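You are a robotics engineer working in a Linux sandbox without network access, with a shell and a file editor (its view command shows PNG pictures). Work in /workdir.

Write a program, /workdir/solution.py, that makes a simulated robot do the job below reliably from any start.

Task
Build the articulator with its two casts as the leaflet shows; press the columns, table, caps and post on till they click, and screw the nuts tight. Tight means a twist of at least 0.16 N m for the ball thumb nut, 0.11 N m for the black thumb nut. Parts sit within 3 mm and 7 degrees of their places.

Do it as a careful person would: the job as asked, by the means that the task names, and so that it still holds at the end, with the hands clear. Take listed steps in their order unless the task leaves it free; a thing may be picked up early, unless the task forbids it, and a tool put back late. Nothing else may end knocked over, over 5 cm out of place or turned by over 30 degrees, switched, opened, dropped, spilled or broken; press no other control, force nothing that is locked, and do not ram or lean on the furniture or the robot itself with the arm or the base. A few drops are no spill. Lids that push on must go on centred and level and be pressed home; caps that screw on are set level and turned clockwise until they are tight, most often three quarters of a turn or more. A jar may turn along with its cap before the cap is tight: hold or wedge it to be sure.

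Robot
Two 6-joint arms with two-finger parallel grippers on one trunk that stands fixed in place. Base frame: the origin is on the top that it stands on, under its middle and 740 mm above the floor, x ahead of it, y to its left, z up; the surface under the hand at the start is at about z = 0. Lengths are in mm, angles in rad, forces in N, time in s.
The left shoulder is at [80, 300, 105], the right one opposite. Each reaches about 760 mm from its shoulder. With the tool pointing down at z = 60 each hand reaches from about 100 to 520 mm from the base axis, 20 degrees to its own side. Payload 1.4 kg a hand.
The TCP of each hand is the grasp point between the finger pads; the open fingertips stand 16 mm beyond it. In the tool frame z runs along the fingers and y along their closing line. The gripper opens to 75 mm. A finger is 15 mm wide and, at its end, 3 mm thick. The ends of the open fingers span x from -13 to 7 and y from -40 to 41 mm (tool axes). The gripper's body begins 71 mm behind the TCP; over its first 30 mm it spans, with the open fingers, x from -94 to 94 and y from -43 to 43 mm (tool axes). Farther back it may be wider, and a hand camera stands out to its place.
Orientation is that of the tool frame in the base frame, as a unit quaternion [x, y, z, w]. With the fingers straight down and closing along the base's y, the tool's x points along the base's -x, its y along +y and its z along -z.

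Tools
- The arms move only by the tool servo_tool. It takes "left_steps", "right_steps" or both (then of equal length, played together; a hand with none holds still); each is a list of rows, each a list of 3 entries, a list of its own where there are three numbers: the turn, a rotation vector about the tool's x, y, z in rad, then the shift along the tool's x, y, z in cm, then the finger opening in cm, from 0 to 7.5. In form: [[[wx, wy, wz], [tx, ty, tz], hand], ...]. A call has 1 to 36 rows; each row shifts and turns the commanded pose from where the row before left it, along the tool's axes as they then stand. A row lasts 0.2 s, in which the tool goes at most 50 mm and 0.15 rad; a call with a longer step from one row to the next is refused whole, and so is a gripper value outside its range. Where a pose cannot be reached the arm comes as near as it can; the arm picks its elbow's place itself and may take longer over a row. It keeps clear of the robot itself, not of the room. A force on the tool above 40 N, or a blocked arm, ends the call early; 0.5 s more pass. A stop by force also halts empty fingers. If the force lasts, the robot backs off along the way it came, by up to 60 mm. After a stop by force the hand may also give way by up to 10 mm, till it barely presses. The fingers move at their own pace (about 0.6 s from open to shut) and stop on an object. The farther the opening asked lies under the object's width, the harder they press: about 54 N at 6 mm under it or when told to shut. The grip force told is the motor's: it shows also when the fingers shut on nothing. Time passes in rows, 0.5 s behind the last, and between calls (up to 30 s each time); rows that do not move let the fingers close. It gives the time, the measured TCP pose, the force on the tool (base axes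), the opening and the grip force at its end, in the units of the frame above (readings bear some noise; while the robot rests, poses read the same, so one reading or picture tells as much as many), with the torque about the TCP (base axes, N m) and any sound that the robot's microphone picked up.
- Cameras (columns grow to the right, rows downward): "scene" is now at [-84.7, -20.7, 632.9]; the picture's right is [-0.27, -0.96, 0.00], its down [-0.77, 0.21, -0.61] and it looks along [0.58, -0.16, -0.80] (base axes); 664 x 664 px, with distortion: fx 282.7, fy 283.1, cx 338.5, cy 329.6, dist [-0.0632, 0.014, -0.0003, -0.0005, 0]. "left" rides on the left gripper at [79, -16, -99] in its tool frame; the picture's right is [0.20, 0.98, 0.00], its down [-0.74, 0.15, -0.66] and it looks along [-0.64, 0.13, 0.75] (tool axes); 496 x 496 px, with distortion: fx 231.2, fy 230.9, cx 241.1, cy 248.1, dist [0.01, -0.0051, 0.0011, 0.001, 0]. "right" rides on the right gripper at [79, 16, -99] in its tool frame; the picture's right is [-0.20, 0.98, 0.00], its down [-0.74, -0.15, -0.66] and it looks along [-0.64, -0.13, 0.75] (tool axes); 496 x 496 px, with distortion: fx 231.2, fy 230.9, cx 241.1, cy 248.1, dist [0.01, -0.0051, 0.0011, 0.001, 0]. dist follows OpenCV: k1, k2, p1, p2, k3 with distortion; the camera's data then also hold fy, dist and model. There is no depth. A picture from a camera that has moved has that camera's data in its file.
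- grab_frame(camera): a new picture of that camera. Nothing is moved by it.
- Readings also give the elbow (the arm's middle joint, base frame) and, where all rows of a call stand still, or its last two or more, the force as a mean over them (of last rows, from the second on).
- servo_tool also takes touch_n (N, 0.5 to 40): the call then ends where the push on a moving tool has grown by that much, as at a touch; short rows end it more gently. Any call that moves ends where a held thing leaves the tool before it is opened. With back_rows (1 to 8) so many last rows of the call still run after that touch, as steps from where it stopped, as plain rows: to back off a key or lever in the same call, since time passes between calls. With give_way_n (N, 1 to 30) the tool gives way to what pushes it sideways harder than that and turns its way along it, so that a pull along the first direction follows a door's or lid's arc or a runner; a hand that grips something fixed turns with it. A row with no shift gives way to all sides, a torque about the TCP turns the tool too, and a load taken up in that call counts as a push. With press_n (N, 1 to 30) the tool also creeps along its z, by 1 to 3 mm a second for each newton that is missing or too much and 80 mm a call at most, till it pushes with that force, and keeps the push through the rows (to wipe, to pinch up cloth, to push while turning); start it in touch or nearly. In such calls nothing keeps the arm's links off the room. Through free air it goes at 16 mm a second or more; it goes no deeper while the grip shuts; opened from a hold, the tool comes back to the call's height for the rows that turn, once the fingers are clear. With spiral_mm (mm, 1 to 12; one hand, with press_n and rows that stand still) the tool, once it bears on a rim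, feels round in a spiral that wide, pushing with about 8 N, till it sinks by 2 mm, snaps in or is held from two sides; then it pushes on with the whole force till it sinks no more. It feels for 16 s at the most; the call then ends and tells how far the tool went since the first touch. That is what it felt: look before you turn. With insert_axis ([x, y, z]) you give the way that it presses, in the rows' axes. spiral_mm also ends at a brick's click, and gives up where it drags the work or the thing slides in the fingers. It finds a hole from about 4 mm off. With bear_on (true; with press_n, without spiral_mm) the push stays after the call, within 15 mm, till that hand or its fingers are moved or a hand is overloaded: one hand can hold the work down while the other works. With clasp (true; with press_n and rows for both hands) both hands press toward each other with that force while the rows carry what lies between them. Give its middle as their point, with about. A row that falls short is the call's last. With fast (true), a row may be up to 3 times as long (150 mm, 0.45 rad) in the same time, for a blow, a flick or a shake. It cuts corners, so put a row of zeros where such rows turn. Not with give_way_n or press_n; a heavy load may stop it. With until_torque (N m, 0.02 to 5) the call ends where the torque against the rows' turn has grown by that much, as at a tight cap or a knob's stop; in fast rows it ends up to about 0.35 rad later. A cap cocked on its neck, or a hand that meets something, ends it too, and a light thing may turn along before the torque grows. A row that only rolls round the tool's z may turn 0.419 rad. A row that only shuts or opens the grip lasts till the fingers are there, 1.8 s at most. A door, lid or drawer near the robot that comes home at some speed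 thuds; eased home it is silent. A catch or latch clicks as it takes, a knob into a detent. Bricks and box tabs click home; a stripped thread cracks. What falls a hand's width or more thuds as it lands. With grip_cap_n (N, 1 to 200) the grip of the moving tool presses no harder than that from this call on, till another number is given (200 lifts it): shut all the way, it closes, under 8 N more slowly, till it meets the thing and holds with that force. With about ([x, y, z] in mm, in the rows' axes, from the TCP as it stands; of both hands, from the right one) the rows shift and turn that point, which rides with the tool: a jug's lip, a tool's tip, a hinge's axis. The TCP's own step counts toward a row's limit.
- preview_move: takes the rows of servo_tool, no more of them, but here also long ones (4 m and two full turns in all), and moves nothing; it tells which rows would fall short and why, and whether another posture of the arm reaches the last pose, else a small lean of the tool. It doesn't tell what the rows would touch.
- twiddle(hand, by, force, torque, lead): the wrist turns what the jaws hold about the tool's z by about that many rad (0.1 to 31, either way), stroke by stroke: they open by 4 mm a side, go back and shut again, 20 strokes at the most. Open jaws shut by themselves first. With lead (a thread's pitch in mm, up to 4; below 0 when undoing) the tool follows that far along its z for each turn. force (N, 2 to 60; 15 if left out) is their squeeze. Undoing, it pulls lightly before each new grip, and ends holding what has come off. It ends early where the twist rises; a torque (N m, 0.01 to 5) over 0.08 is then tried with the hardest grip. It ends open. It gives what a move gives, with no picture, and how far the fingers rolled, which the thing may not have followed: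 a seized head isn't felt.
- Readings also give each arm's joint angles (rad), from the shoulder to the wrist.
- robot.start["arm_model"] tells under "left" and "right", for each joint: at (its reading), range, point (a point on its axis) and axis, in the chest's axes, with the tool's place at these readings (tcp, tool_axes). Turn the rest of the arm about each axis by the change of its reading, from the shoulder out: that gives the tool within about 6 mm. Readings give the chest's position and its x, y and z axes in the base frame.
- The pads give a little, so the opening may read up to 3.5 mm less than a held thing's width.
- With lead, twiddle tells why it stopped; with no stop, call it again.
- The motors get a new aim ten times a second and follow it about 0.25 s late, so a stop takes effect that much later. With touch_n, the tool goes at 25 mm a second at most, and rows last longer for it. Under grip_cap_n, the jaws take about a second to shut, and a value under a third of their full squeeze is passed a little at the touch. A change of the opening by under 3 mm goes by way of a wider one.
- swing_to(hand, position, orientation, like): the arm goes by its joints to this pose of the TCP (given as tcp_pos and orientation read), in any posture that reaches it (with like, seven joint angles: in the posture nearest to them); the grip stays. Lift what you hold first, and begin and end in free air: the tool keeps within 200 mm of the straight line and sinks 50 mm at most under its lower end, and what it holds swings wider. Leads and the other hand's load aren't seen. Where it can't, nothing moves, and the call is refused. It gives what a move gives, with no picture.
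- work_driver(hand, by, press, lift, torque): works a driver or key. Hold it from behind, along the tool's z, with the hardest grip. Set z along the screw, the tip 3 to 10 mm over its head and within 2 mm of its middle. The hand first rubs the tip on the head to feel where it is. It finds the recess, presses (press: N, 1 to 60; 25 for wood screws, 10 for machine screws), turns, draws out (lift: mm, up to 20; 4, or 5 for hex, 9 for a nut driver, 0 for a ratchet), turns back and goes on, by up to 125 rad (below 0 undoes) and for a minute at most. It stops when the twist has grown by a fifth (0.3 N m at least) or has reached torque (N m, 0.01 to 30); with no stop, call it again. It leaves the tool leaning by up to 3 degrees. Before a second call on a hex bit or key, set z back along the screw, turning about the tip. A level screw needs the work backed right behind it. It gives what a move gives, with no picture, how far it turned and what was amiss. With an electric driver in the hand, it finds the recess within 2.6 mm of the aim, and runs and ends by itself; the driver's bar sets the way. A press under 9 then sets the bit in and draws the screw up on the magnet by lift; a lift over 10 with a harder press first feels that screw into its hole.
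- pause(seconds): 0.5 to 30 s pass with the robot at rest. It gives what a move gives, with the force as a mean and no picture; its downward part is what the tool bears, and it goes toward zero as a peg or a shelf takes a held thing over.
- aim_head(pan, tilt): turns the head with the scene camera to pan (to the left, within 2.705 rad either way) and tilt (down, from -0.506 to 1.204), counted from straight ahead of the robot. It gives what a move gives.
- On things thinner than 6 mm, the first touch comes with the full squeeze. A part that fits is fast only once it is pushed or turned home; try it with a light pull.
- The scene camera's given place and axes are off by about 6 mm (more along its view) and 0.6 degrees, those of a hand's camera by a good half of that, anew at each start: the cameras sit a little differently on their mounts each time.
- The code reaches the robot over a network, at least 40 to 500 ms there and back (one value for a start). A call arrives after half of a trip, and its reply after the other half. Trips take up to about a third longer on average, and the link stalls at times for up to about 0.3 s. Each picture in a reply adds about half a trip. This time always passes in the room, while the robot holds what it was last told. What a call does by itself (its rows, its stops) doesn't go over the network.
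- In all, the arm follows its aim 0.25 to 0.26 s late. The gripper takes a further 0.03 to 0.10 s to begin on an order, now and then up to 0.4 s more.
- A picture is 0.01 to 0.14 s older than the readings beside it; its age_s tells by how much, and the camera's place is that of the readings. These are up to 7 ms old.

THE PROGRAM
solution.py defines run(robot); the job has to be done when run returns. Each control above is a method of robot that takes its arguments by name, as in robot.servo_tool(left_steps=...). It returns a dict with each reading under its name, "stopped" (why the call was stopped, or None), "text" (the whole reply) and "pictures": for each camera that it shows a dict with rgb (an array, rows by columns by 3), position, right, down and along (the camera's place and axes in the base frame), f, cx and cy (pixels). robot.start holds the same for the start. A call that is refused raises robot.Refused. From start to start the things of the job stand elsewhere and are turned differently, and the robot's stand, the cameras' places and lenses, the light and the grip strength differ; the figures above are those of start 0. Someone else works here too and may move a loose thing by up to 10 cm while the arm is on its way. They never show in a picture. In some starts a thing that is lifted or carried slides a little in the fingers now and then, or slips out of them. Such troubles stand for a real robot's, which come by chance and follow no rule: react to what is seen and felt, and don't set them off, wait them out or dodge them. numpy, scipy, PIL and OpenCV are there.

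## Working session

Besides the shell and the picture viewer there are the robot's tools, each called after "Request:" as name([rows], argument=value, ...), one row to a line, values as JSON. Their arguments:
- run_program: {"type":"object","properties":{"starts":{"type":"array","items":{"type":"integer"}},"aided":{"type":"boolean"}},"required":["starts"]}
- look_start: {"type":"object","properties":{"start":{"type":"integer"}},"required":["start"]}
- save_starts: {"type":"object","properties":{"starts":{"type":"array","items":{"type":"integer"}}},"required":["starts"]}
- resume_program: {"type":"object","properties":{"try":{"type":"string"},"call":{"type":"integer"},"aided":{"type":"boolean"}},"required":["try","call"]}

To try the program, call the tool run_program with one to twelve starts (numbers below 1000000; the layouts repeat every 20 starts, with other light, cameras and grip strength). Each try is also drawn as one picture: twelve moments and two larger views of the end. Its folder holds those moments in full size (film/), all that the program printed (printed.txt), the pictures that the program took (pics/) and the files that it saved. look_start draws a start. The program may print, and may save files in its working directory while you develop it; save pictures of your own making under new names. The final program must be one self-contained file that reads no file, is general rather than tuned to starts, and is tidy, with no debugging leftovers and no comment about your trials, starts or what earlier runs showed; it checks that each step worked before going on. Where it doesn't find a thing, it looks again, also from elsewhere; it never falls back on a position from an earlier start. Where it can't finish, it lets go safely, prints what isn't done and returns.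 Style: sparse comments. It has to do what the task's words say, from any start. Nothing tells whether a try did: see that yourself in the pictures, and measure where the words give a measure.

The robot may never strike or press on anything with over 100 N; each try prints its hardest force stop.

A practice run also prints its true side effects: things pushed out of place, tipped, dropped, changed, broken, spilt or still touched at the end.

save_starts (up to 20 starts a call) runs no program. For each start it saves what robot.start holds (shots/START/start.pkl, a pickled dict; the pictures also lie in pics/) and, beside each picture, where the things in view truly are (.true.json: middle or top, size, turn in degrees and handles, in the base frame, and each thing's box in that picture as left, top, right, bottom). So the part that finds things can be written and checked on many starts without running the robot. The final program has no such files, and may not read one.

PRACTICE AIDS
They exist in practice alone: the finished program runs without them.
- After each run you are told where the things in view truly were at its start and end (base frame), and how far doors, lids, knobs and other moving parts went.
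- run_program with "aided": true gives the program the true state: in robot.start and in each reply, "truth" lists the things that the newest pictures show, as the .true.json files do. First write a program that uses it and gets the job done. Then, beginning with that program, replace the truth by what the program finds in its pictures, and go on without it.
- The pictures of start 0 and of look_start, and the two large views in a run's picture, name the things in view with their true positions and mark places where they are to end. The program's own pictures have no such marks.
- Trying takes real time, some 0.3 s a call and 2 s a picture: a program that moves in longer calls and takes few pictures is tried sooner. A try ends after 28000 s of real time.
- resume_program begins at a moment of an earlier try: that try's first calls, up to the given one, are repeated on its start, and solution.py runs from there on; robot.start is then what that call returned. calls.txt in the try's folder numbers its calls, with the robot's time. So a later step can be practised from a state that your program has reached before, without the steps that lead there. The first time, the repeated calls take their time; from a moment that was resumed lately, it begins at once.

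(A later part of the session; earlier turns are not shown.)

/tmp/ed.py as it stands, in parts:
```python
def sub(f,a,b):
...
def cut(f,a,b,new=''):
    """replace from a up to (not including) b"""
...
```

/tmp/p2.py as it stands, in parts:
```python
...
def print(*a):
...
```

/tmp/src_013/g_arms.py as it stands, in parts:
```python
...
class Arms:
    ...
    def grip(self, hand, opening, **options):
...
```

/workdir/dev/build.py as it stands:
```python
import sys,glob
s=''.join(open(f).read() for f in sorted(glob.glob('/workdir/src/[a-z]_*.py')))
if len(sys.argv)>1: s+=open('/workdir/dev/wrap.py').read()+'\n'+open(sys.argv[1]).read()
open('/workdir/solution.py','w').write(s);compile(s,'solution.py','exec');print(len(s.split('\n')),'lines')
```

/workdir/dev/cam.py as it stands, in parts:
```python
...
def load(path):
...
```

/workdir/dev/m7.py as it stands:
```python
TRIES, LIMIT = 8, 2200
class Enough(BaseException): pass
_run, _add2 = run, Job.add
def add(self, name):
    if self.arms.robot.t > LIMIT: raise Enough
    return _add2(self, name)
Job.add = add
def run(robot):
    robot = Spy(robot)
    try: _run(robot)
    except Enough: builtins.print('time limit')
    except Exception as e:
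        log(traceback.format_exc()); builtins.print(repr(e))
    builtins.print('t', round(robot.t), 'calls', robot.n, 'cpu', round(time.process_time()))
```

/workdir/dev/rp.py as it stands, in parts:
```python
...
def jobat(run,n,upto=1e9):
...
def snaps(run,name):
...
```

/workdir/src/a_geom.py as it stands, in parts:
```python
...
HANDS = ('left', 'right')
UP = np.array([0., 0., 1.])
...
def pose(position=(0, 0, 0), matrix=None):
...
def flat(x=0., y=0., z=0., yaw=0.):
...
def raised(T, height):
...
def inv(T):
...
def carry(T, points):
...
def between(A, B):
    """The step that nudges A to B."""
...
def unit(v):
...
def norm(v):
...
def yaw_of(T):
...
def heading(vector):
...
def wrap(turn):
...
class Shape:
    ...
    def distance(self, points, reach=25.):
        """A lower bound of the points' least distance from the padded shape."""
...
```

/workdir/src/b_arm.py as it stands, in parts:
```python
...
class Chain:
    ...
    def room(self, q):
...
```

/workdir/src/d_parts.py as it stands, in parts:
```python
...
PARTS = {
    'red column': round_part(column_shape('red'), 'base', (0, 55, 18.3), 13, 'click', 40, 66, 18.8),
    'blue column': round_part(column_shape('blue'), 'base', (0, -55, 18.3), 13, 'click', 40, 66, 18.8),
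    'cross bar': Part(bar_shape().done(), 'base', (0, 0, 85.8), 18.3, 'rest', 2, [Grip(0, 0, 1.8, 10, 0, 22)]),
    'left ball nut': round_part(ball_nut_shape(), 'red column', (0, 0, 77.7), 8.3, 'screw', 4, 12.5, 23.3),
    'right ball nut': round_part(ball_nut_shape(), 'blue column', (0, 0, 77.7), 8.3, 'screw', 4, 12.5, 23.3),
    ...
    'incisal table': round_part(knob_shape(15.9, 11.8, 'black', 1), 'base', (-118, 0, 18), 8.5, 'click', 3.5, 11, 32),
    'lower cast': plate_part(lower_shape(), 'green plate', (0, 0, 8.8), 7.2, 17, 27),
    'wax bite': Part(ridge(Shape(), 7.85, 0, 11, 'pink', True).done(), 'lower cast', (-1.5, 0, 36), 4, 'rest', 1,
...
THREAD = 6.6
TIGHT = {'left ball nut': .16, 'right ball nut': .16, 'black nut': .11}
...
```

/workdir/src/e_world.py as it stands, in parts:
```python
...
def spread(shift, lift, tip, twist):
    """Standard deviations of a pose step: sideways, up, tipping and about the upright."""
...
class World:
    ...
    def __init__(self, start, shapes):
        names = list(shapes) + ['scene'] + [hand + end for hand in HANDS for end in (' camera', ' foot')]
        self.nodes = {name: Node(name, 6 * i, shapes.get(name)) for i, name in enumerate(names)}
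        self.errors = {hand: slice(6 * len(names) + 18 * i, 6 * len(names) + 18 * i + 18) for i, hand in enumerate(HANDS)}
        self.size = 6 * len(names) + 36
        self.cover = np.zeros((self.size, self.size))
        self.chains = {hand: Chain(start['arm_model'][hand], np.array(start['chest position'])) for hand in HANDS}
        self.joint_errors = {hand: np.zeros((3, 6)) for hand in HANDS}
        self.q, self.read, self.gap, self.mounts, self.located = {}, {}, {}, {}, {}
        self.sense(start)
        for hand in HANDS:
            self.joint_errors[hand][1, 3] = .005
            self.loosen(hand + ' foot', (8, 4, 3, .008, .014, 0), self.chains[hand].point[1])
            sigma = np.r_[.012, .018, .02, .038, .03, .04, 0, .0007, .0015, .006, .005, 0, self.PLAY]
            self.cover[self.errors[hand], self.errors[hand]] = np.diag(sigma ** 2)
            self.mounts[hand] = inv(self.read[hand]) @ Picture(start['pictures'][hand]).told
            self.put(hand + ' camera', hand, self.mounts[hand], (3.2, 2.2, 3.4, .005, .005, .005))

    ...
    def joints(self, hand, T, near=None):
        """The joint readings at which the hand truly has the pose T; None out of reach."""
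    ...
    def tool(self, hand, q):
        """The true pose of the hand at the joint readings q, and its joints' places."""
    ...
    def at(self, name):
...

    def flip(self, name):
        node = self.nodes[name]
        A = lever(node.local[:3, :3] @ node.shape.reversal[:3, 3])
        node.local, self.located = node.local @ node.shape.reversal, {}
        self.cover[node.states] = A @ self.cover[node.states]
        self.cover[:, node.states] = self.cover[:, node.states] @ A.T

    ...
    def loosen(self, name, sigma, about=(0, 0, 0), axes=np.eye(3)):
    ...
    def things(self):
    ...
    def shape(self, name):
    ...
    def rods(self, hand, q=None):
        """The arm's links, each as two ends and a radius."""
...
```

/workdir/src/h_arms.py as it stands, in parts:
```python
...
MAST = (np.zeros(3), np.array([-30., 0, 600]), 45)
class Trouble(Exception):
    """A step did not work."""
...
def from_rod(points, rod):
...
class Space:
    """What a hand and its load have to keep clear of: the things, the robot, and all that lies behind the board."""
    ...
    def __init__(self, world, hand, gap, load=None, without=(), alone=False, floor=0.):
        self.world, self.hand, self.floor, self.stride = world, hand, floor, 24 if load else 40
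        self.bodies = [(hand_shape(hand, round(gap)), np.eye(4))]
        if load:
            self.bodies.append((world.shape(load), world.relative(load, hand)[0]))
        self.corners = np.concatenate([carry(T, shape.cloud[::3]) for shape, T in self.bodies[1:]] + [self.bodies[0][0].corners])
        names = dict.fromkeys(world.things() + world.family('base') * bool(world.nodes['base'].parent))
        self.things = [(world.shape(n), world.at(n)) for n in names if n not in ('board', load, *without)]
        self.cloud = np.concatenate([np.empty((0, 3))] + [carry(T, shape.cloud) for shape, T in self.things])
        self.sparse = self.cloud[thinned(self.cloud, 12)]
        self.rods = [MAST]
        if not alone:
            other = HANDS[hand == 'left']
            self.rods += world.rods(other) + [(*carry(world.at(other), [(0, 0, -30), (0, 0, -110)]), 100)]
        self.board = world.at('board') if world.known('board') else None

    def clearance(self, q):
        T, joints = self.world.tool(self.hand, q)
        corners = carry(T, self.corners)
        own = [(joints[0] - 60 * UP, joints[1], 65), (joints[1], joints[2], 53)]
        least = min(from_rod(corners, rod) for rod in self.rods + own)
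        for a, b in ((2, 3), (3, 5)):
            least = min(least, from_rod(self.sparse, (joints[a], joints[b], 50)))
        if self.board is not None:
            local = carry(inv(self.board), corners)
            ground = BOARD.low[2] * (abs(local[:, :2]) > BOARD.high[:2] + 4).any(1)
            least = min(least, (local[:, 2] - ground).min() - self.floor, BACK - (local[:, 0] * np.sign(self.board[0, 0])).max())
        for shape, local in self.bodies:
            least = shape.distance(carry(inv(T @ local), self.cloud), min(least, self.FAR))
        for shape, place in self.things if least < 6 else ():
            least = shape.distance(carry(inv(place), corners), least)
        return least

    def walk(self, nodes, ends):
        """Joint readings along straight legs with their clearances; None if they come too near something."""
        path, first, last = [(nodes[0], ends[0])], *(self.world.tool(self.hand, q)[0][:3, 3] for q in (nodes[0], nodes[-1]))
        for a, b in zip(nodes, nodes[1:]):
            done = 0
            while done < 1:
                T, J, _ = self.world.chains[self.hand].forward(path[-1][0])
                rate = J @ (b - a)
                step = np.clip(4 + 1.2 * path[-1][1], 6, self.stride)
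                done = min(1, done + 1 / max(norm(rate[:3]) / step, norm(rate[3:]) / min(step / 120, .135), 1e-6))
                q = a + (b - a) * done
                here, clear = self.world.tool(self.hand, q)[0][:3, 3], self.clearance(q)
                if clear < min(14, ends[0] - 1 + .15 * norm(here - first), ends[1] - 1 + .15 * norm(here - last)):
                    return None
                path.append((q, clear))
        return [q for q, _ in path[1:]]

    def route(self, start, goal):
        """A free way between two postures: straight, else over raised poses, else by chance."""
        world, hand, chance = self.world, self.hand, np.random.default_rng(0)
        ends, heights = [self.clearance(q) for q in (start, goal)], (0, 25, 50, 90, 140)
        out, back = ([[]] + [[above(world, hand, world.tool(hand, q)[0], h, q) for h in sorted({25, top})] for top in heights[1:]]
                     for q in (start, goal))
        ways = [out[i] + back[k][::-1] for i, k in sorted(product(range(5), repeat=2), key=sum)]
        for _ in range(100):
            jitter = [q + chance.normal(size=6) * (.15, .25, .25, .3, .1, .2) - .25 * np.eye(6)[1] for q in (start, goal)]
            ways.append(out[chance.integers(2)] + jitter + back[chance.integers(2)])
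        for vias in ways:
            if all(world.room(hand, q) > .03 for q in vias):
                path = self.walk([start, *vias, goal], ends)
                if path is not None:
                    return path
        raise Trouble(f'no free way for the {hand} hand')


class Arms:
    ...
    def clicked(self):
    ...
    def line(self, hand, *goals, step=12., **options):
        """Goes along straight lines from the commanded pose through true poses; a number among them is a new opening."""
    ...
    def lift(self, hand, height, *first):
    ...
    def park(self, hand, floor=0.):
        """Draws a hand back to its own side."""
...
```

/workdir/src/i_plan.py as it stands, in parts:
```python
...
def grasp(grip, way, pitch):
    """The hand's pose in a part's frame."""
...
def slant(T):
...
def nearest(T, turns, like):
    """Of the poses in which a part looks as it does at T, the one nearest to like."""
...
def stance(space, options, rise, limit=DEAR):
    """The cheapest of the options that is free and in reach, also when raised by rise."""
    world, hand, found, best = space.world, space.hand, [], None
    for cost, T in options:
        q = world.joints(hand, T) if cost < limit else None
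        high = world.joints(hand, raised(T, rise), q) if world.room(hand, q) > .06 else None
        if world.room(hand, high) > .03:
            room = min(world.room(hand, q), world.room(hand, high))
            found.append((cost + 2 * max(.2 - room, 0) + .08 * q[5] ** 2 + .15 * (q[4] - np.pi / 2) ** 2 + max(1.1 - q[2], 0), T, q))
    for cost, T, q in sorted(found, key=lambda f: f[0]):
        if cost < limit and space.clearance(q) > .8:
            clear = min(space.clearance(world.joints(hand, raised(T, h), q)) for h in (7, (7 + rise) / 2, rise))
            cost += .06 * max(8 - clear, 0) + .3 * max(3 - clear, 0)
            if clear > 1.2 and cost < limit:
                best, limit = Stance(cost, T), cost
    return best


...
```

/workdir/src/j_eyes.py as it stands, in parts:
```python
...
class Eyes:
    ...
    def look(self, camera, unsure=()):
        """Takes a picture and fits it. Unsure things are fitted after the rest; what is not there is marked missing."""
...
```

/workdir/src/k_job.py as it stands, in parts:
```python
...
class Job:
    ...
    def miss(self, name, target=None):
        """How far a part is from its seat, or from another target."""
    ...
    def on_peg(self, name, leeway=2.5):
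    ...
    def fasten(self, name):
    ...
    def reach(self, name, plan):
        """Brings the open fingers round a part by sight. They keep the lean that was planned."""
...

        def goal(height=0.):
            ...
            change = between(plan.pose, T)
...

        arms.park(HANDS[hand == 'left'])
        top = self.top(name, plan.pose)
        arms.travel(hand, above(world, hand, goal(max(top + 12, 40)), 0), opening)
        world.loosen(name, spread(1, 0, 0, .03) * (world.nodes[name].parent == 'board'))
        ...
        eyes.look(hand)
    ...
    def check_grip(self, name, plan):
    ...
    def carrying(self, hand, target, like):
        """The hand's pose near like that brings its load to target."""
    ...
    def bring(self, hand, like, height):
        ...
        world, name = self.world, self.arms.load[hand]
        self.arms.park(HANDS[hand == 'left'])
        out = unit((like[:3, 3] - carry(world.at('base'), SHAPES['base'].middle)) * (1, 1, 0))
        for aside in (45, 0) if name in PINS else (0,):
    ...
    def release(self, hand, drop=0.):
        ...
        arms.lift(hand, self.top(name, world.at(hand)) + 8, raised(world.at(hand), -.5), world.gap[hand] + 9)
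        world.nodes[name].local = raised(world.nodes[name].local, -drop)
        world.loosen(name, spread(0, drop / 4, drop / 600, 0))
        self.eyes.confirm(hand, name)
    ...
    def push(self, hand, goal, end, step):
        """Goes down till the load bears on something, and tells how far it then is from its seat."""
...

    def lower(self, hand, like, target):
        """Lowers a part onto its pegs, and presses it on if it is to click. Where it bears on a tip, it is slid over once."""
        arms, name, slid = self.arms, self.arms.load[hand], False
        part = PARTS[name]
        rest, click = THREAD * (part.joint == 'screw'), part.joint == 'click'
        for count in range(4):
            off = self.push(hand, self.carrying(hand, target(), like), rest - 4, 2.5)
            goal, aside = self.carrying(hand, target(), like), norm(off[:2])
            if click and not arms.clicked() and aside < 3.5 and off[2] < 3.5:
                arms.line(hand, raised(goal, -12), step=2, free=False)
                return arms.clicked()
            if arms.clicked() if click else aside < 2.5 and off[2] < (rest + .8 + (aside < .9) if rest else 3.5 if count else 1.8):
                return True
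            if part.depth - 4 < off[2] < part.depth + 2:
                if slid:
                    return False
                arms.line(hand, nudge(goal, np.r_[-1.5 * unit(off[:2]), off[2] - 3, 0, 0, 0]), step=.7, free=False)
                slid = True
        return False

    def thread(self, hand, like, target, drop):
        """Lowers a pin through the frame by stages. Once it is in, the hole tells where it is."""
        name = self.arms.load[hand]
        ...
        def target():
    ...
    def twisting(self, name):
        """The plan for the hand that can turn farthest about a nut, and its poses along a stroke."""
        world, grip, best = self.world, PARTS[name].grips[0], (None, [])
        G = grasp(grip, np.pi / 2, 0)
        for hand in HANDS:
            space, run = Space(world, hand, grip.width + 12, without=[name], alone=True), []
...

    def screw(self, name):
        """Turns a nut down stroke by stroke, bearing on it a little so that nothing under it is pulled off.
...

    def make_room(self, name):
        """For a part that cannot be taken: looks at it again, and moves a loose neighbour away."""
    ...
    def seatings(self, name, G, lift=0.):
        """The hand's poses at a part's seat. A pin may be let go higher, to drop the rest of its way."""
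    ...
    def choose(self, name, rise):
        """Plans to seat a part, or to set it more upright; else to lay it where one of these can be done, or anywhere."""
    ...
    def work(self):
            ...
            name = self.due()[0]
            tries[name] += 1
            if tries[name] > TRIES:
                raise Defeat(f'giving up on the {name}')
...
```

```bash
cd /workdir; cp -r src dev/src_017; cat > /tmp/e1.py <<'E'
exec(open('/workdir/dev/ed.py').read())
sub('h_arms','''        self.rods = [MAST]
        if not alone:
            other = HANDS[hand == 'left']
            self.rods += world.rods(other) + [(*carry(world.at(other), [(0, 0, -30), (0, 0, -110)]), 100)]
''','''        other = HANDS[hand == 'left']
        limbs = world.rods(other) + [(*carry(world.at(other), [(0, 0, -30), (0, 0, -110)]), 100)]
        self.rods = [MAST, (*limbs[0][:2], 90)] + limbs * (not alone)
''')
sub('h_arms','def walk(self, nodes, ends):','def walk(self, nodes, ends, margin):')
sub('h_arms','if clear < min(14, ends[0]','if clear < min(margin, ends[0]')
cut('h_arms','        ways = [out[i] + back[k]',"        raise Trouble(f'no free way",'''        plain, wild = [out[i] + back[k][::-1] for i, k in sorted(product(range(5), repeat=2), key=sum)], []
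        for _ in range(60):
            jitter = [q + chance.normal(size=6) * (.15, .25, .25, .3, .1, .2) - .25 * np.eye(6)[1] for q in (start, goal)]
            wild.append(out[chance.integers(2)] + jitter + back[chance.integers(2)])
        for ways, margin in ((plain, 14), (plain, 8), (wild, 8), (plain, 3), (wild, 3)):
            for vias in ways:
                path = all(world.room(hand, q) > .03 for q in vias) and self.walk([start, *vias, goal], ends, margin)
                if path:
                    return path
''')
E
cat dev/ed.py; python3 /tmp/e1.py; grep -n "def route" -A18 src/h_arms.py
```

```text
def sub(f,a,b):
    f='/workdir/src/'+f if '/' not in f else f
    s=open(f).read();assert s.count(a)==1,(f,s.count(a),a);open(f,'w').write(s.replace(a,b))
def cut(f,a,b,new=''):
    """replace from a up to (not including) b"""
    f='/workdir/src/'+f if '/' not in f else f
    s=open(f).read();i=s.index(a);j=len(s) if b is None else s.index(b,i);open(f,'w').write(s[:i]+new+s[j:])
93:    def route(self, start, goal):
94-        """A free way between two postures: straight, else over raised poses, else by chance."""
95-        world, hand, chance = self.world, self.hand, np.random.default_rng(0)
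96-        ends, heights = [self.clearance(q) for q in (start, goal)], (0, 25, 50, 90, 140)
97-        out, back = ([[]] + [[above(world, hand, world.tool(hand, q)[0], h, q) for h in sorted({25, top})] for top in heights[1:]]
98-                     for q in (start, goal))
99-        ways = [out[i] + back[k][::-1] for i, k in sorted(product(range(5), repeat=2), key=sum)]
100-        for _ in range(100):
101-            jitter = [q + chance.normal(size=6) * (.15, .25, .25, .3, .1, .2) - .25 * np.eye(6)[1] for q in (start, goal)]
102-            ways.append(out[chance.integers(2)] + jitter + back[chance.integers(2)])
103-        for vias in ways:
104-            if all(world.room(hand, q) > .03 for q in vias):
105-                path = self.walk([start, *vias, goal], ends)
106-                if path is not None:
107-                    return path
108-        raise Trouble(f'no free way for the {hand} hand')
109-
110-
111-class Arms:Traceback (most recent call last):
  File "/tmp/e1.py", line 2, in <module>
    sub('h_arms','''        self.rods = [MAST]
    ~~~^^^^^^^^^^^^^^^^^^^^^^^^^^^^^^^^^^^^^^^
            if not alone:
            ^^^^^^^^^^^^^
    ...<4 lines>...
            self.rods = [MAST, (*limbs[0][:2], 90)] + limbs * (not alone)
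            ^^^^^^^^^^^^^^^^^^^^^^^^^^^^^^^^^^^^^^^^^^^^^^^^^^^^^^^^^^^^^
    ''')
    ^^^^
  File "<string>", line 3, in sub
FileNotFoundError: [Errno 2] No such file or directory: '/workdir/src/h_arms'
```

```bash
cd /workdir; sed -i "s#f='/workdir/src/'+f if '/' not in f else f#f='/workdir/src/'+f+'.py'*(not f.endswith('.py')) if '/' not in f else f#" dev/ed.py; python3 /tmp/e1.py; cat > /tmp/e2.py <<'E'
exec(open('/workdir/dev/ed.py').read())
sub('e_world','''        self.q, self.read, self.gap, self.mounts, self.located = {}, {}, {}, {}, {}
''','''        self.q, self.read, self.gap, self.mounts, self.located = {}, {}, {}, {}, {}
        self.tried = {hand: [] for hand in HANDS}
''')
sub('e_world','''    def flip(self, name):''','''    def sink(self, name, depth):
        self.nodes[name].local, self.located = raised(self.nodes[name].local, -depth), {}

    def flip(self, name):''')
sub('i_plan','''    """The cheapest of the options that is free and in reach, also when raised by rise."""''',
'''    """The cheapest of the options that is free and in reach, also when raised by rise. What was tried before costs more."""''')
sub('i_plan','''            room = min(world.room(hand, q), world.room(hand, high))
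''','''            room = min(world.room(hand, q), world.room(hand, high))
            cost += sum(.3 * np.exp(-norm(between(T, S) / (40, 40, 40, .5, .5, .5)) ** 2) for S in world.tried[hand])
''')
sub('k_job','''        arms.park(HANDS[hand == 'left'])
        top = self.top(name, plan.pose)
''','''        world.tried[hand].append(plan.pose)
        arms.park(HANDS[hand == 'left'])
        top = self.top(name, plan.pose)
''')
sub('k_job','''        self.arms.park(HANDS[hand == 'left'])
        out = unit(''','''        world.tried[hand].append(like)
        self.arms.park(HANDS[hand == 'left'])
        out = unit(''')
sub('k_job','''            tries[name] += 1
''','''            if not tries[name]:
                self.world.tried = {hand: [] for hand in HANDS}
            tries[name] += 1
''')
sub('k_job','''        world.nodes[name].local = raised(world.nodes[name].local, -drop)
''','''        world.sink(name, drop)
''')
cut('k_job','    def lower(self','    def thread(self','''    def lower(self, hand, like, target):
        """Lowers a part onto its pegs, and presses it on if it is to click. Where it bears on a tip, it is rubbed round once."""
        arms, name, rubbed = self.arms, self.arms.load[hand], False
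        part = PARTS[name]
        rest, click = THREAD * (part.joint == 'screw'), part.joint == 'click'
        for count in range(4):
            off = self.push(hand, self.carrying(hand, target(), like), rest - 4, 2.5)
            goal, aside = self.carrying(hand, target(), like), norm(off[:2])
            if click and not arms.clicked() and aside < 3.5 and off[2] < 3.5:
                arms.line(hand, raised(goal, -12), step=2, free=False)
                return arms.clicked()
            if arms.clicked() if click else aside < 2.5 and off[2] < (rest + .7 if rest else 3.5 if count else 1.8):
                return True
            if max(part.depth - 4, 4) < off[2] < part.depth + 2:
                if rubbed:
                    return False
                spiral = [flat(yaw=heading(-off) + k * np.pi / 4)[:3, 0] * (1.8 + k / 6) + (off[2] - 3) * UP for k in range(13)]
                arms.line(hand, *[pose(shift) @ goal for shift in spiral], step=2, free=False)
                rubbed = True
        return False

''')
sub('k_job','G = grasp(grip, np.pi / 2, 0)\n','G = grasp(grip, np.pi / 2, 0) @ pose((2.5, 0, 0))\n')
cut('k_job','    def screw(self','    def make_room','''    def stroke(self, name, plan, run, **options):
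        """Grips a nut and turns it, bearing on it a little so that nothing under it is pulled off; then goes back."""
        world, arms, hand = self.world, self.arms, plan.hand
        poses = [nearest(world.at(name), 0, T @ inv(plan.grasp)) @ plan.grasp for T in run]
        low = min(world.at(hand)[2, 3] - poses[0][2, 3], 0) - (3.5 if options.get('fast') else 1.5)
        reply = arms.line(hand, poses[0], 0, *[raised(T, low) for T in poses], free=False, **options)
        self.check_grip(name, plan)
        done = int(np.argmin([norm(between(T, world.at(hand))[3:]) for T in poses]))
        arms.line(hand, raised(world.at(hand), -1), plan.grip.width + 10, *poses[done::-1], step=36, fast=True)
        world.sink(name, min(done / 24, max(self.miss(name)[2], 0)))
        world.loosen(name, spread(.05, .4, .002, 0))
        world.loosen('base', spread(1, 0, 0, .02))
        self.eyes.look(hand, [name])
        print('  stroke', done, self.miss(name)[:3], 'M', reply[hand + '_moment'][2], options, reply['stopped'][:50], 'base', world.nodes['base'].local[:2, 3], np.degrees(yaw_of(world.nodes['base'].local)).round(2))
        return reply[hand + '_moment'][2], 'torque grew' in reply['stopped']

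    def screw(self, name):
        """Runs a nut down in long, light strokes. Once it is snug, short and firm ones go on till the twist is enough.
        The fingers would slip before the thread could strip."""
        plan, run = self.twisting(name)
        enough, snug, idle, heights = TIGHT[name] + .06, 0, [.09], []
        squeeze = 4200 * enough / plan.grip.width
        self.reach(name, plan)
        while self.on_peg(name) and name not in self.eyes.fast and (len(heights) < 10 or heights[-1] < heights[-10] - .4):
            heights.append(self.miss(name)[2])
            if snug:
                twist, stopped = self.stroke(name, plan, run[:4], step=12, grip_cap_n=squeeze, until_torque=enough)
            else:
                brake = {'until_torque': .1} if heights[-1] < 1.5 else {}
                twist, stopped = self.stroke(name, plan, run, step=36, grip_cap_n=22, fast=True, **brake)
            if heights[-1] > 3:
                idle.append(twist)
            elif snug and stopped:
                self.fasten(name)
            elif stopped or twist > np.median(idle) + .06:
                squeeze, snug = squeeze + 4 * bool(snug), 2
            else:
                snug = max(snug - 1, 0)
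        self.arms.lift(plan.hand, self.top(name, self.world.at(plan.hand)) + 8)

''')
E
python3 /tmp/e2.py; cat > /tmp/t9.py <<'E'
exec(open('/workdir/dev/rp.py').read())
for s in range(24,35):
    run=f'017_start{s}';S=snaps(run,'lower cast')
    if not S: continue
    J=jobat(run,S[0]);w=J.world;w.tried={h:[] for h in HANDS};out=[]
    for k in range(3 if s<27 else 1):
        p=J.choose('lower cast',15);w.tried[p.hand].append(p.pose)
        out.append(f"{p.hand} c{p.cost:.2f} g{PARTS['lower cast'].grips.index(p.grip)} pitch {np.degrees(slant(p.grasp)):.0f} yaw {np.degrees(wrap(yaw_of(p.pose)+np.pi)):.0f} clr {Space(w,p.hand,75,alone=True,without=['lower cast']).clearance(w.joints(p.hand,p.pose)):.1f}")
    print(s,out)
E
python3 /tmp/t9.py
```

```text
24 ['right c1.67 g0 pitch 32 yaw -42 clr 2.3', 'right c1.97 g0 pitch 32 yaw -42 clr 2.3', 'right c2.27 g0 pitch 32 yaw -42 clr 2.3']
26 ['right c0.55 g2 pitch 0 yaw 90 clr 11.9', 'right c0.61 g1 pitch 0 yaw 41 clr 3.4', 'right c1.84 g2 pitch 16 yaw 90 clr 13.5']
27 ['right c1.81 g0 pitch 32 yaw -42 clr 1.8']
30 ['right c1.56 g0 pitch 32 yaw -42 clr 2.5']
31 ['right c1.84 g0 pitch 32 yaw -42 clr 1.8']
32 ['right c0.87 g2 pitch 16 yaw 90 clr 4.9']
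33 ['right c0.52 g2 pitch 0 yaw 90 clr 7.7']
34 ['right c1.30 g0 pitch 32 yaw -42 clr 4.5']
```

```bash
cd /workdir; cat > /tmp/t10.py <<'E'
exec(open('/workdir/dev/rp.py').read())
def why(sp,q):
    T,j=sp.world.tool(sp.hand,q);c=carry(T,sp.corners);w=sp.world
    o=dict(sh=from_rod(c,(j[0]-60*UP,j[1],65)),up=from_rod(c,(j[1],j[2],53)),ground=c[:,2].min()-8)
    sh=sp.bodies[0][0]
    for n in w.things():
        if n not in('board',):
            d=sh.distance(carry(inv(T)@w.at(n),w.shape(n).cloud),12)
            if d<12: o[n[:7]]=d
    return {k:round(float(v),1) for k,v in o.items() if v<15}
for run in ('017_start24','017_start26'):
    S=snaps(run,'lower cast');J=jobat(run,S[0]);w=J.world;w.tried={h:[] for h in HANDS};part=PARTS['lower cast']
    print(run,w.at('lower cast')[:3,3],w.at('upper cast')[:3,3])
    for gi,grip in enumerate(part.grips):
      for way in (grip.way,grip.way+np.pi):
        sp=Space(w,'right',75,alone=True);sp2=Space(w,'right',min(grip.width+8,75),without=['lower cast'],alone=True)
        for p in range(-56,57,8):
            G=grasp(grip,way,np.radians(p));T=w.at('lower cast')@G;q=w.joints('right',T)
            e=stance(sp2,J.seatings('lower cast',G),15)
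            if e and w.room('right',q)>.03: print('  ',gi,round(np.degrees(way)),p,f'room {w.room("right",q):.2f} clr {sp.clearance(q):.1f} endcost {e.cost:.2f}',why(sp,q))
E
python3 /tmp/t10.py
```

```text
017_start24 [ 225.55 -293.76    8.06] [ 225.51 -390.9     7.81]
   0 48 32 room 0.45 clr 2.3 endcost 0.68 {'sh': 2.3, 'up': 14.3, 'lower c': 4.3}
   0 48 40 room 0.41 clr -2.4 endcost 0.91 {'sh': -2.4, 'up': 9.7, 'lower c': 4.3}
   0 228 -56 room 0.30 clr -14.6 endcost 0.82 {'sh': -13.3, 'up': 13.0, 'ground': -14.5, 'lower c': 4.4}
   0 228 -48 room 0.29 clr -16.2 endcost 0.59 {'sh': -16.2, 'ground': 1.4, 'lower c': 4.3}
   0 228 -40 room 0.30 clr -19.5 endcost 0.44 {'sh': -19.5, 'lower c': 4.3}
   0 228 -32 room 0.32 clr -23.0 endcost 0.38 {'sh': -23.0, 'up': 6.1, 'lower c': 4.3}
   0 228 -24 room 0.36 clr -26.1 endcost 0.31 {'sh': -26.1, 'up': -6.3, 'lower c': 4.3}
   0 228 -16 room 0.26 clr -28.3 endcost 0.25 {'sh': -28.3, 'up': -14.6, 'lower c': 4.2}
   0 228 -8 room 0.09 clr -28.6 endcost 0.25 {'sh': -28.6, 'up': -16.6, 'lower c': 4.2}
   1 132 32 room 0.44 clr -5.7 endcost 0.41 {'sh': -5.7, 'up': 6.3, 'lower c': 4.3, 'upper c': 7.5}
   1 132 40 room 0.38 clr -5.1 endcost 0.32 {'sh': -5.1, 'up': 6.9, 'lower c': 4.3, 'upper c': 5.3}
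   1 132 48 room 0.35 clr -9.6 endcost 0.38 {'sh': -9.6, 'up': 2.4, 'lower c': 4.3, 'upper c': 2.9}
   1 132 56 room 0.32 clr -10.9 endcost 0.45 {'sh': -10.9, 'up': 1.6, 'ground': -0.7, 'lower c': 4.3, 'upper c': -0.4}
   3 90 24 room 0.47 clr -45.0 endcost 0.27 {'sh': -45.0, 'up': -33.0, 'lower c': 4.5}
   3 90 32 room 0.37 clr -55.4 endcost 0.35 {'sh': -55.4, 'up': -39.5, 'lower c': 4.5}
   3 90 40 room 0.27 clr -58.5 endcost 0.45 {'sh': -58.5, 'up': -24.8, 'lower c': 4.8}
   3 90 48 room 0.18 clr -58.5 endcost 0.55 {'sh': -58.5, 'up': -18.1, 'lower c': 4.8}
   3 90 56 room 0.06 clr -55.5 endcost 0.65 {'sh': -55.5, 'up': -15.8, 'ground': -0.8, 'lower c': 4.8}
017_start26 [ 230.47 -296.98    8.31] [ 230.04 -394.21    8.2 ]
   0 48 32 room 0.44 clr -1.1 endcost 0.77 {'sh': -1.1, 'up': 10.9, 'lower c': 4.3}
   0 228 -56 room 0.28 clr -18.5 endcost 0.85 {'sh': -18.5, 'up': 8.5, 'ground': -14.5, 'lower c': 4.4}
   0 228 -48 room 0.27 clr -21.4 endcost 0.61 {'sh': -21.4, 'up': 12.9, 'ground': 1.4, 'lower c': 4.4}
   0 228 -40 room 0.28 clr -24.8 endcost 0.42 {'sh': -24.8, 'up': 14.4, 'lower c': 4.4}
   0 228 -32 room 0.31 clr -28.3 endcost 0.36 {'sh': -28.3, 'up': 1.6, 'lower c': 4.4}
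   0 228 -24 room 0.35 clr -31.6 endcost 0.30 {'sh': -31.6, 'up': -11.4, 'lower c': 4.3}
   0 228 -16 room 0.27 clr -33.8 endcost 0.24 {'sh': -33.8, 'up': -20.3, 'lower c': 4.2}
   0 228 -8 room 0.09 clr -34.0 endcost 0.25 {'sh': -34.0, 'up': -22.0, 'lower c': 4.2}
   1 132 32 room 0.43 clr -5.0 endcost 0.38 {'sh': -5.0, 'up': 7.0, 'lower c': 4.3, 'upper c': 7.5}
   1 132 40 room 0.39 clr -6.7 endcost 0.32 {'sh': -6.7, 'up': 5.3, 'lower c': 4.3, 'upper c': 5.3}
   1 132 48 room 0.35 clr -12.2 endcost 0.38 {'sh': -12.2, 'up': -0.2, 'lower c': 4.3, 'upper c': 2.9}
   1 132 56 room 0.33 clr -13.1 endcost 0.45 {'sh': -13.1, 'up': -0.9, 'ground': -0.5, 'lower c': 4.4, 'upper c': -0.4}
   3 90 24 room 0.46 clr -47.4 endcost 0.27 {'sh': -47.4, 'up': -35.4, 'lower c': 4.5}
   3 90 32 room 0.36 clr -60.1 endcost 0.35 {'sh': -60.1, 'up': -43.6, 'lower c': 4.5}
   3 90 40 room 0.27 clr -63.1 endcost 0.44 {'sh': -63.1, 'up': -29.5, 'lower c': 4.8}
   3 90 48 room 0.18 clr -62.9 endcost 0.54 {'sh': -62.9, 'up': -22.2, 'lower c': 4.8}
```

```bash
cd /workdir; python3 - <<'E'
exec(open('/workdir/dev/ed.py').read())
sub('h_arms','joints[1], 65), (joints[1], joints[2], 53)]','joints[1], 55), (joints[1], joints[2], 53)]')
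E
python3 /tmp/t9.py; cat dev/sim.py | head -60; cat dev/rc2.py
```

```text
24 ['right c1.12 g1 pitch 32 yaw 42 clr 4.3', 'right c1.23 g0 pitch 32 yaw -42 clr 12.3', 'right c1.42 g1 pitch 32 yaw 42 clr 4.3']
26 ['right c1.19 g1 pitch 32 yaw 42 clr 5.0', 'right c1.31 g0 pitch 32 yaw -42 clr 8.9', 'right c1.49 g1 pitch 32 yaw 42 clr 5.0']
27 ['right c1.09 g1 pitch 32 yaw 42 clr 7.1']
30 ['right c1.20 g1 pitch 32 yaw 42 clr 2.5']
31 ['right c1.13 g1 pitch 32 yaw 42 clr 4.6']
32 ['right c0.87 g2 pitch 16 yaw 90 clr 14.9']
33 ['right c1.33 g0 pitch 32 yaw -42 clr 4.6']
34 ['right c1.10 g1 pitch 40 yaw 42 clr 5.2']
"""Offline smoke test: a kinematic robot without pictures (looks are skipped)."""
import sys,os;os.environ['OMP_NUM_THREADS']='1'
os.makedirs('/tmp/sim_start'+sys.argv[1],exist_ok=True);os.chdir('/tmp/sim_start'+sys.argv[1])
exec(compile(open('/workdir/solution.py').read(),'solution.py','exec'))
class Fake:
    class Refused(Exception): pass
    def __init__(s,st):
        s.start=st;s.r={k:v for k,v in st.items() if k!='pictures'};s.T={h:pose(st[h+'_tcp_pos'],Rotation.from_quat(st[h+'_orientation']).as_matrix()) for h in HANDS};s.t=0
        s.ch={h:Chain(st['arm_model'][h],np.array(st['chest position'])) for h in HANDS};s.q={h:np.array(st[h+'_joint angles'])[Chain.JOINTS] for h in HANDS}
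    def servo_tool(s,**k):
        for h in HANDS:
            rows=k.get(h+'_steps',[]);assert len(rows)<=36
            for w,t,g in rows:
                assert norm(w)<=.15*(3 if k.get('fast') else 1);assert norm(t)<=5*(3 if k.get('fast') else 1)
                s.T[h]=s.T[h]@pose(np.array(t)*10,rot(w));s.q[h]=s.ch[h].solve(s.T[h],s.q[h]);s.t+=.2
                assert s.ch[h].room(s.q[h])>-.02,s.q[h]
                s.r[h+'_finger_gap']=g*10 if g else WIDTH[0]
            q=np.insert(s.q[h],2,0);s.r.update({h+'_tcp_pos':s.T[h][:3,3].round(1).tolist(),h+'_orientation':Rotation.from_matrix(s.T[h][:3,:3]).as_quat().tolist(),h+'_joint angles':q.tolist()})
        s.t+=.7;j=JOB[0];n=(j.due()+['post'])[0]
        for h in HANDS: s.r[h+'_moment']=[0,0,.4 if n in TIGHT and j.world.known(n) and j.miss(n)[2]<.7 else .09]
        return dict(s.r,time=s.t,stopped=None,text='',heard='snap' if 'touch_n' in k else '')
    def twiddle(s,**k): return dict(s.r,time=s.t,stopped=None,text='')
WIDTH=[0]
_reach=Job.reach
def reach(self,name,plan): WIDTH[0]=plan.grip.width-1;return _reach(self,name,plan)
Job.reach=reach
class V: pass
def nolook(self,camera,unsure=()):
    w=self.world;n=self.arms.load.get(camera)
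    if n and norm(JOB[0].miss(n)[:2])<3 and JOB[0].miss(n)[2]<THREAD*(PARTS[n].joint=='screw'):
        h=JOB[0].miss(n)[2]-THREAD*(PARTS[n].joint=='screw');self.arms.line(camera,raised(w.at(camera),-h))
    v=V();v.matches={n:Match(1,100,1,1) for n in SHAPES};return v
JOB=[];_i=Job.__init__
def init(s,r): _i(s,r);JOB.append(s)
Job.__init__=init
Eyes.look=nolook
Eyes.find=lambda *a:None
Eyes.discover=lambda self:prior(self.world)
t0=time.time();F=Fake(pickle.load(open(f'/workdir/shots/{sys.argv[1]}/start.pkl','rb')));run(F);builtins.print('cpu',round(time.time()-t0),'sim',round(F.t))
exec(open('/workdir/dev/rc.py').read().split("if __name__")[0])
def trial(name,rest,seed):
    rng=np.random.default_rng(seed);J=staged(seed%20,name);w=J.world;sh=SHAPES[name];part=PARTS[name];J.chance=rng
    a,b=np.array(TRUE[name]),J.seat_of(name)[:2,3]
    for _ in range(200):
        p=a+(b-a)*rng.random()+rng.normal(0,50,2);T=flat(*p,8,rng.uniform(0,6.28))@rest
        P=carry(T,sh.cloud)
        if (abs(p-(305,-85))<(145,345)).all() and min(w.shape(n).distance(carry(inv(w.at(n)),P)) for n in w.things() if n not in('board',name))>3: break
    def lay(n,T): w.put(n,None,T,np.zeros(6));w.attach(n,'board')
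    lay(name,T);out=[f'{name} {np.degrees(tilt_of(T)):.0f}@{p.round()}'];t=time.process_time()
    for k in range(7):
        plan=J.choose(name,15);n=name
        if not plan:
            cloud=carry(w.at(name),sh.cloud)
            gaps={o:SHAPES[o].distance(carry(inv(w.at(o)),cloud),60) for o in J.due() if o!=name and w.nodes[o].parent=='board'}
            for n in sorted(gaps,key=gaps.get)[:3]:
                spots=J.spots(n);plan=gaps[n]<45 and plan_move(w,n,15,lambda G:restings(w,n,G,spots),15)
                if plan: break
            if not plan: out.append('NOPLAN');break
        space=Space(w,plan.hand,min(plan.grip.width+8,75),without=[n],alone=True);s=f'{plan.hand[0]}{np.degrees(slant(plan.pose)):.0f}/p{np.degrees(slant(plan.grasp)):.0f}'
        if n==name and stance(space,J.seatings(name,plan.grasp,2.5),part.depth+3): out.append(s+' SEAT');break
        e=stance(space,plan.ends(plan.grasp),15);T=e.pose@inv(plan.grasp);up=SHAPES[n].settle(T[2,:3])
        R=toward(T[:3,:3]@up,UP)@T[:3,:3];c=carry(T,SHAPES[n].middle);lay(n,flat(c[0],c[1],8)@SHAPES[n].lying(R))
        out.append(('' if n==name else n+':')+s+f'>{np.degrees(tilt_of(T)):.0f}>{np.degrees(tilt_of(w.at(n))):.0f}@{c[:2].round()}')
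    else: out.append('LOOP')
    print(' | '.join(out),f'{time.process_time()-t:.0f}s',flush=True)
if __name__=='__main__':
    k=int(sys.argv[1])
    for name in sys.argv[3].split(','):
        R=rests(name)
        for i in range(int(sys.argv[2])): trial(name,R[-1-(i*5)%len(R)] if name not in PINS else R[0],k+i)
```

```bash
cd /workdir; python3 - <<'E'
s=open('dev/sim.py').read()
s=s.replace("return dict(s.r,time=s.t,stopped=None,text='',heard=","return dict(s.r,time=s.t,stopped='torque grew' if 'until_torque' in k and j.miss(n)[2]<.7 else None,text='',heard=")
open('dev/sim.py','w').write(s)
E
python3 dev/build.py dev/m7.py; time python3 dev/sim.py 0; grep -E "^ADD|plan|stroke" /tmp/sim_start0/log.txt | cut -c1-150 | awk '/stroke [0-9]/{n++; if(n%4) next} {print}' | paste -sd' ' | sed 's/ADD/\nADD/g' | cut -c1-330
```

```text
2296 lines
The articulator is built.
t 775 calls 300 cpu 57
cpu 56 sim 775

ADD red column   plan 1.4s left c0.33 grip0 pitch 8 slant 8 yaw -75 
ADD blue column   plan 2.1s left c0.56 grip0 pitch 24 slant 24 yaw -13 
ADD cross bar   plan 0.3s right c0.25 grip0 pitch 8 slant 8 yaw 90 
ADD left ball nut   plan 1.0s left c0.32 grip0 pitch 16 slant 16 yaw -28 
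ADD left ball nut   stroke 14 [-0.04 -0.    4.23] M 0.09 {'step': 36, 'grip_cap_n': 22, 'fast': True}  base [ 5. -0.] 0.0   stroke 14 [-0.04 -0.    1.9 ] M 0.09 {'step': 36, 'grip_cap_n': 22, 'fast': True}  base [ 5. -0.] 0.0   stroke 14 [-0.04 -0.    0.  ] M 0.4 {'step': 36, 'grip_cap_n': 22, 'fast': True, 'until_torque': 0.1} 
ADD right ball nut   plan 1.8s left c0.57 grip0 pitch 32 slant 32 yaw -13 
ADD right ball nut   stroke 14 [ 0.03 -0.    4.82] M 0.09 {'step': 36, 'grip_cap_n': 22, 'fast': True}  base [ 5. -0.] 0.0   stroke 14 [ 0.03 -0.    2.48] M 0.09 {'step': 36, 'grip_cap_n': 22, 'fast': True}  base [ 5. -0.] 0.0   stroke 14 [ 0.03 -0.    0.15] M 0.09 {'step': 36, 'grip_cap_n': 22, 'fast': True, 'until_torque': 0.1
ADD green plate   plan 1.6s right c0.67 grip0 pitch 16 slant 16 yaw 138 
ADD incisal table   plan 0.4s left c0.06 grip0 pitch 0 slant 0 yaw -28 
ADD lower cast   plan 2.5s right c1.07 grip1 pitch 32 slant 32 yaw 42 
ADD wax bite   plan 0.7s right c0.42 grip0 pitch 16 slant 16 yaw 20 
ADD upper cast   plan 0.5s right c0.39 grip0 pitch 0 slant 0 yaw -42 
ADD orange plate   plan 0.8s right c0.84 grip2 pitch 16 slant 16 yaw 90 
ADD upper frame   plan 0.3s right c0.44 grip0 pitch 16 slant 16 yaw 0 
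ADD black nut   plan 0.8s right c0.32 grip0 pitch 8 slant 8 yaw 73 
ADD black nut   stroke 15 [0.01 0.02 5.36] M 0.09 {'step': 36, 'grip_cap_n': 22, 'fast': True}  base [4.99 0.04] 0.02   stroke 15 [0.01 0.02 2.86] M 0.09 {'step': 36, 'grip_cap_n': 22, 'fast': True}  base [4.99 0.04] 0.02   stroke 15 [0.01 0.02 0.36] M 0.09 {'step': 36, 'grip_cap_n': 22, 'fast': True, 'until_torque': 0.1}  base 
ADD post   plan 3.7s left c0.63 grip0 pitch 24 slant 24 yaw -17 
ADD left teal cap   plan 2.3s right c0.38 grip0 pitch 16 slant 16 yaw 70 
ADD right teal cap   plan 2.0s right c0.56 grip0 pitch 32 slant 32 yaw 67 
ADD incisal pin   plan 2.8s right c0.63 grip0 pitch 32 slant 32 yaw -10 
ADD left lock pin   plan 3.3s right c0.76 grip0 pitch 16 slant 16 yaw 65 
ADD right lock pin   plan 1.9s right c0.59 grip0 pitch 24 slant 24 yaw 5 
ADD red cap   plan 1.4s right c0.35 grip0 pitch 16 slant 16 yaw 65
real	0m57.220s
user	0m56.923s
sys	0m0.164s
```

```bash
cd /workdir; cp -r src dev/src_018
```

```text
(no output)
```

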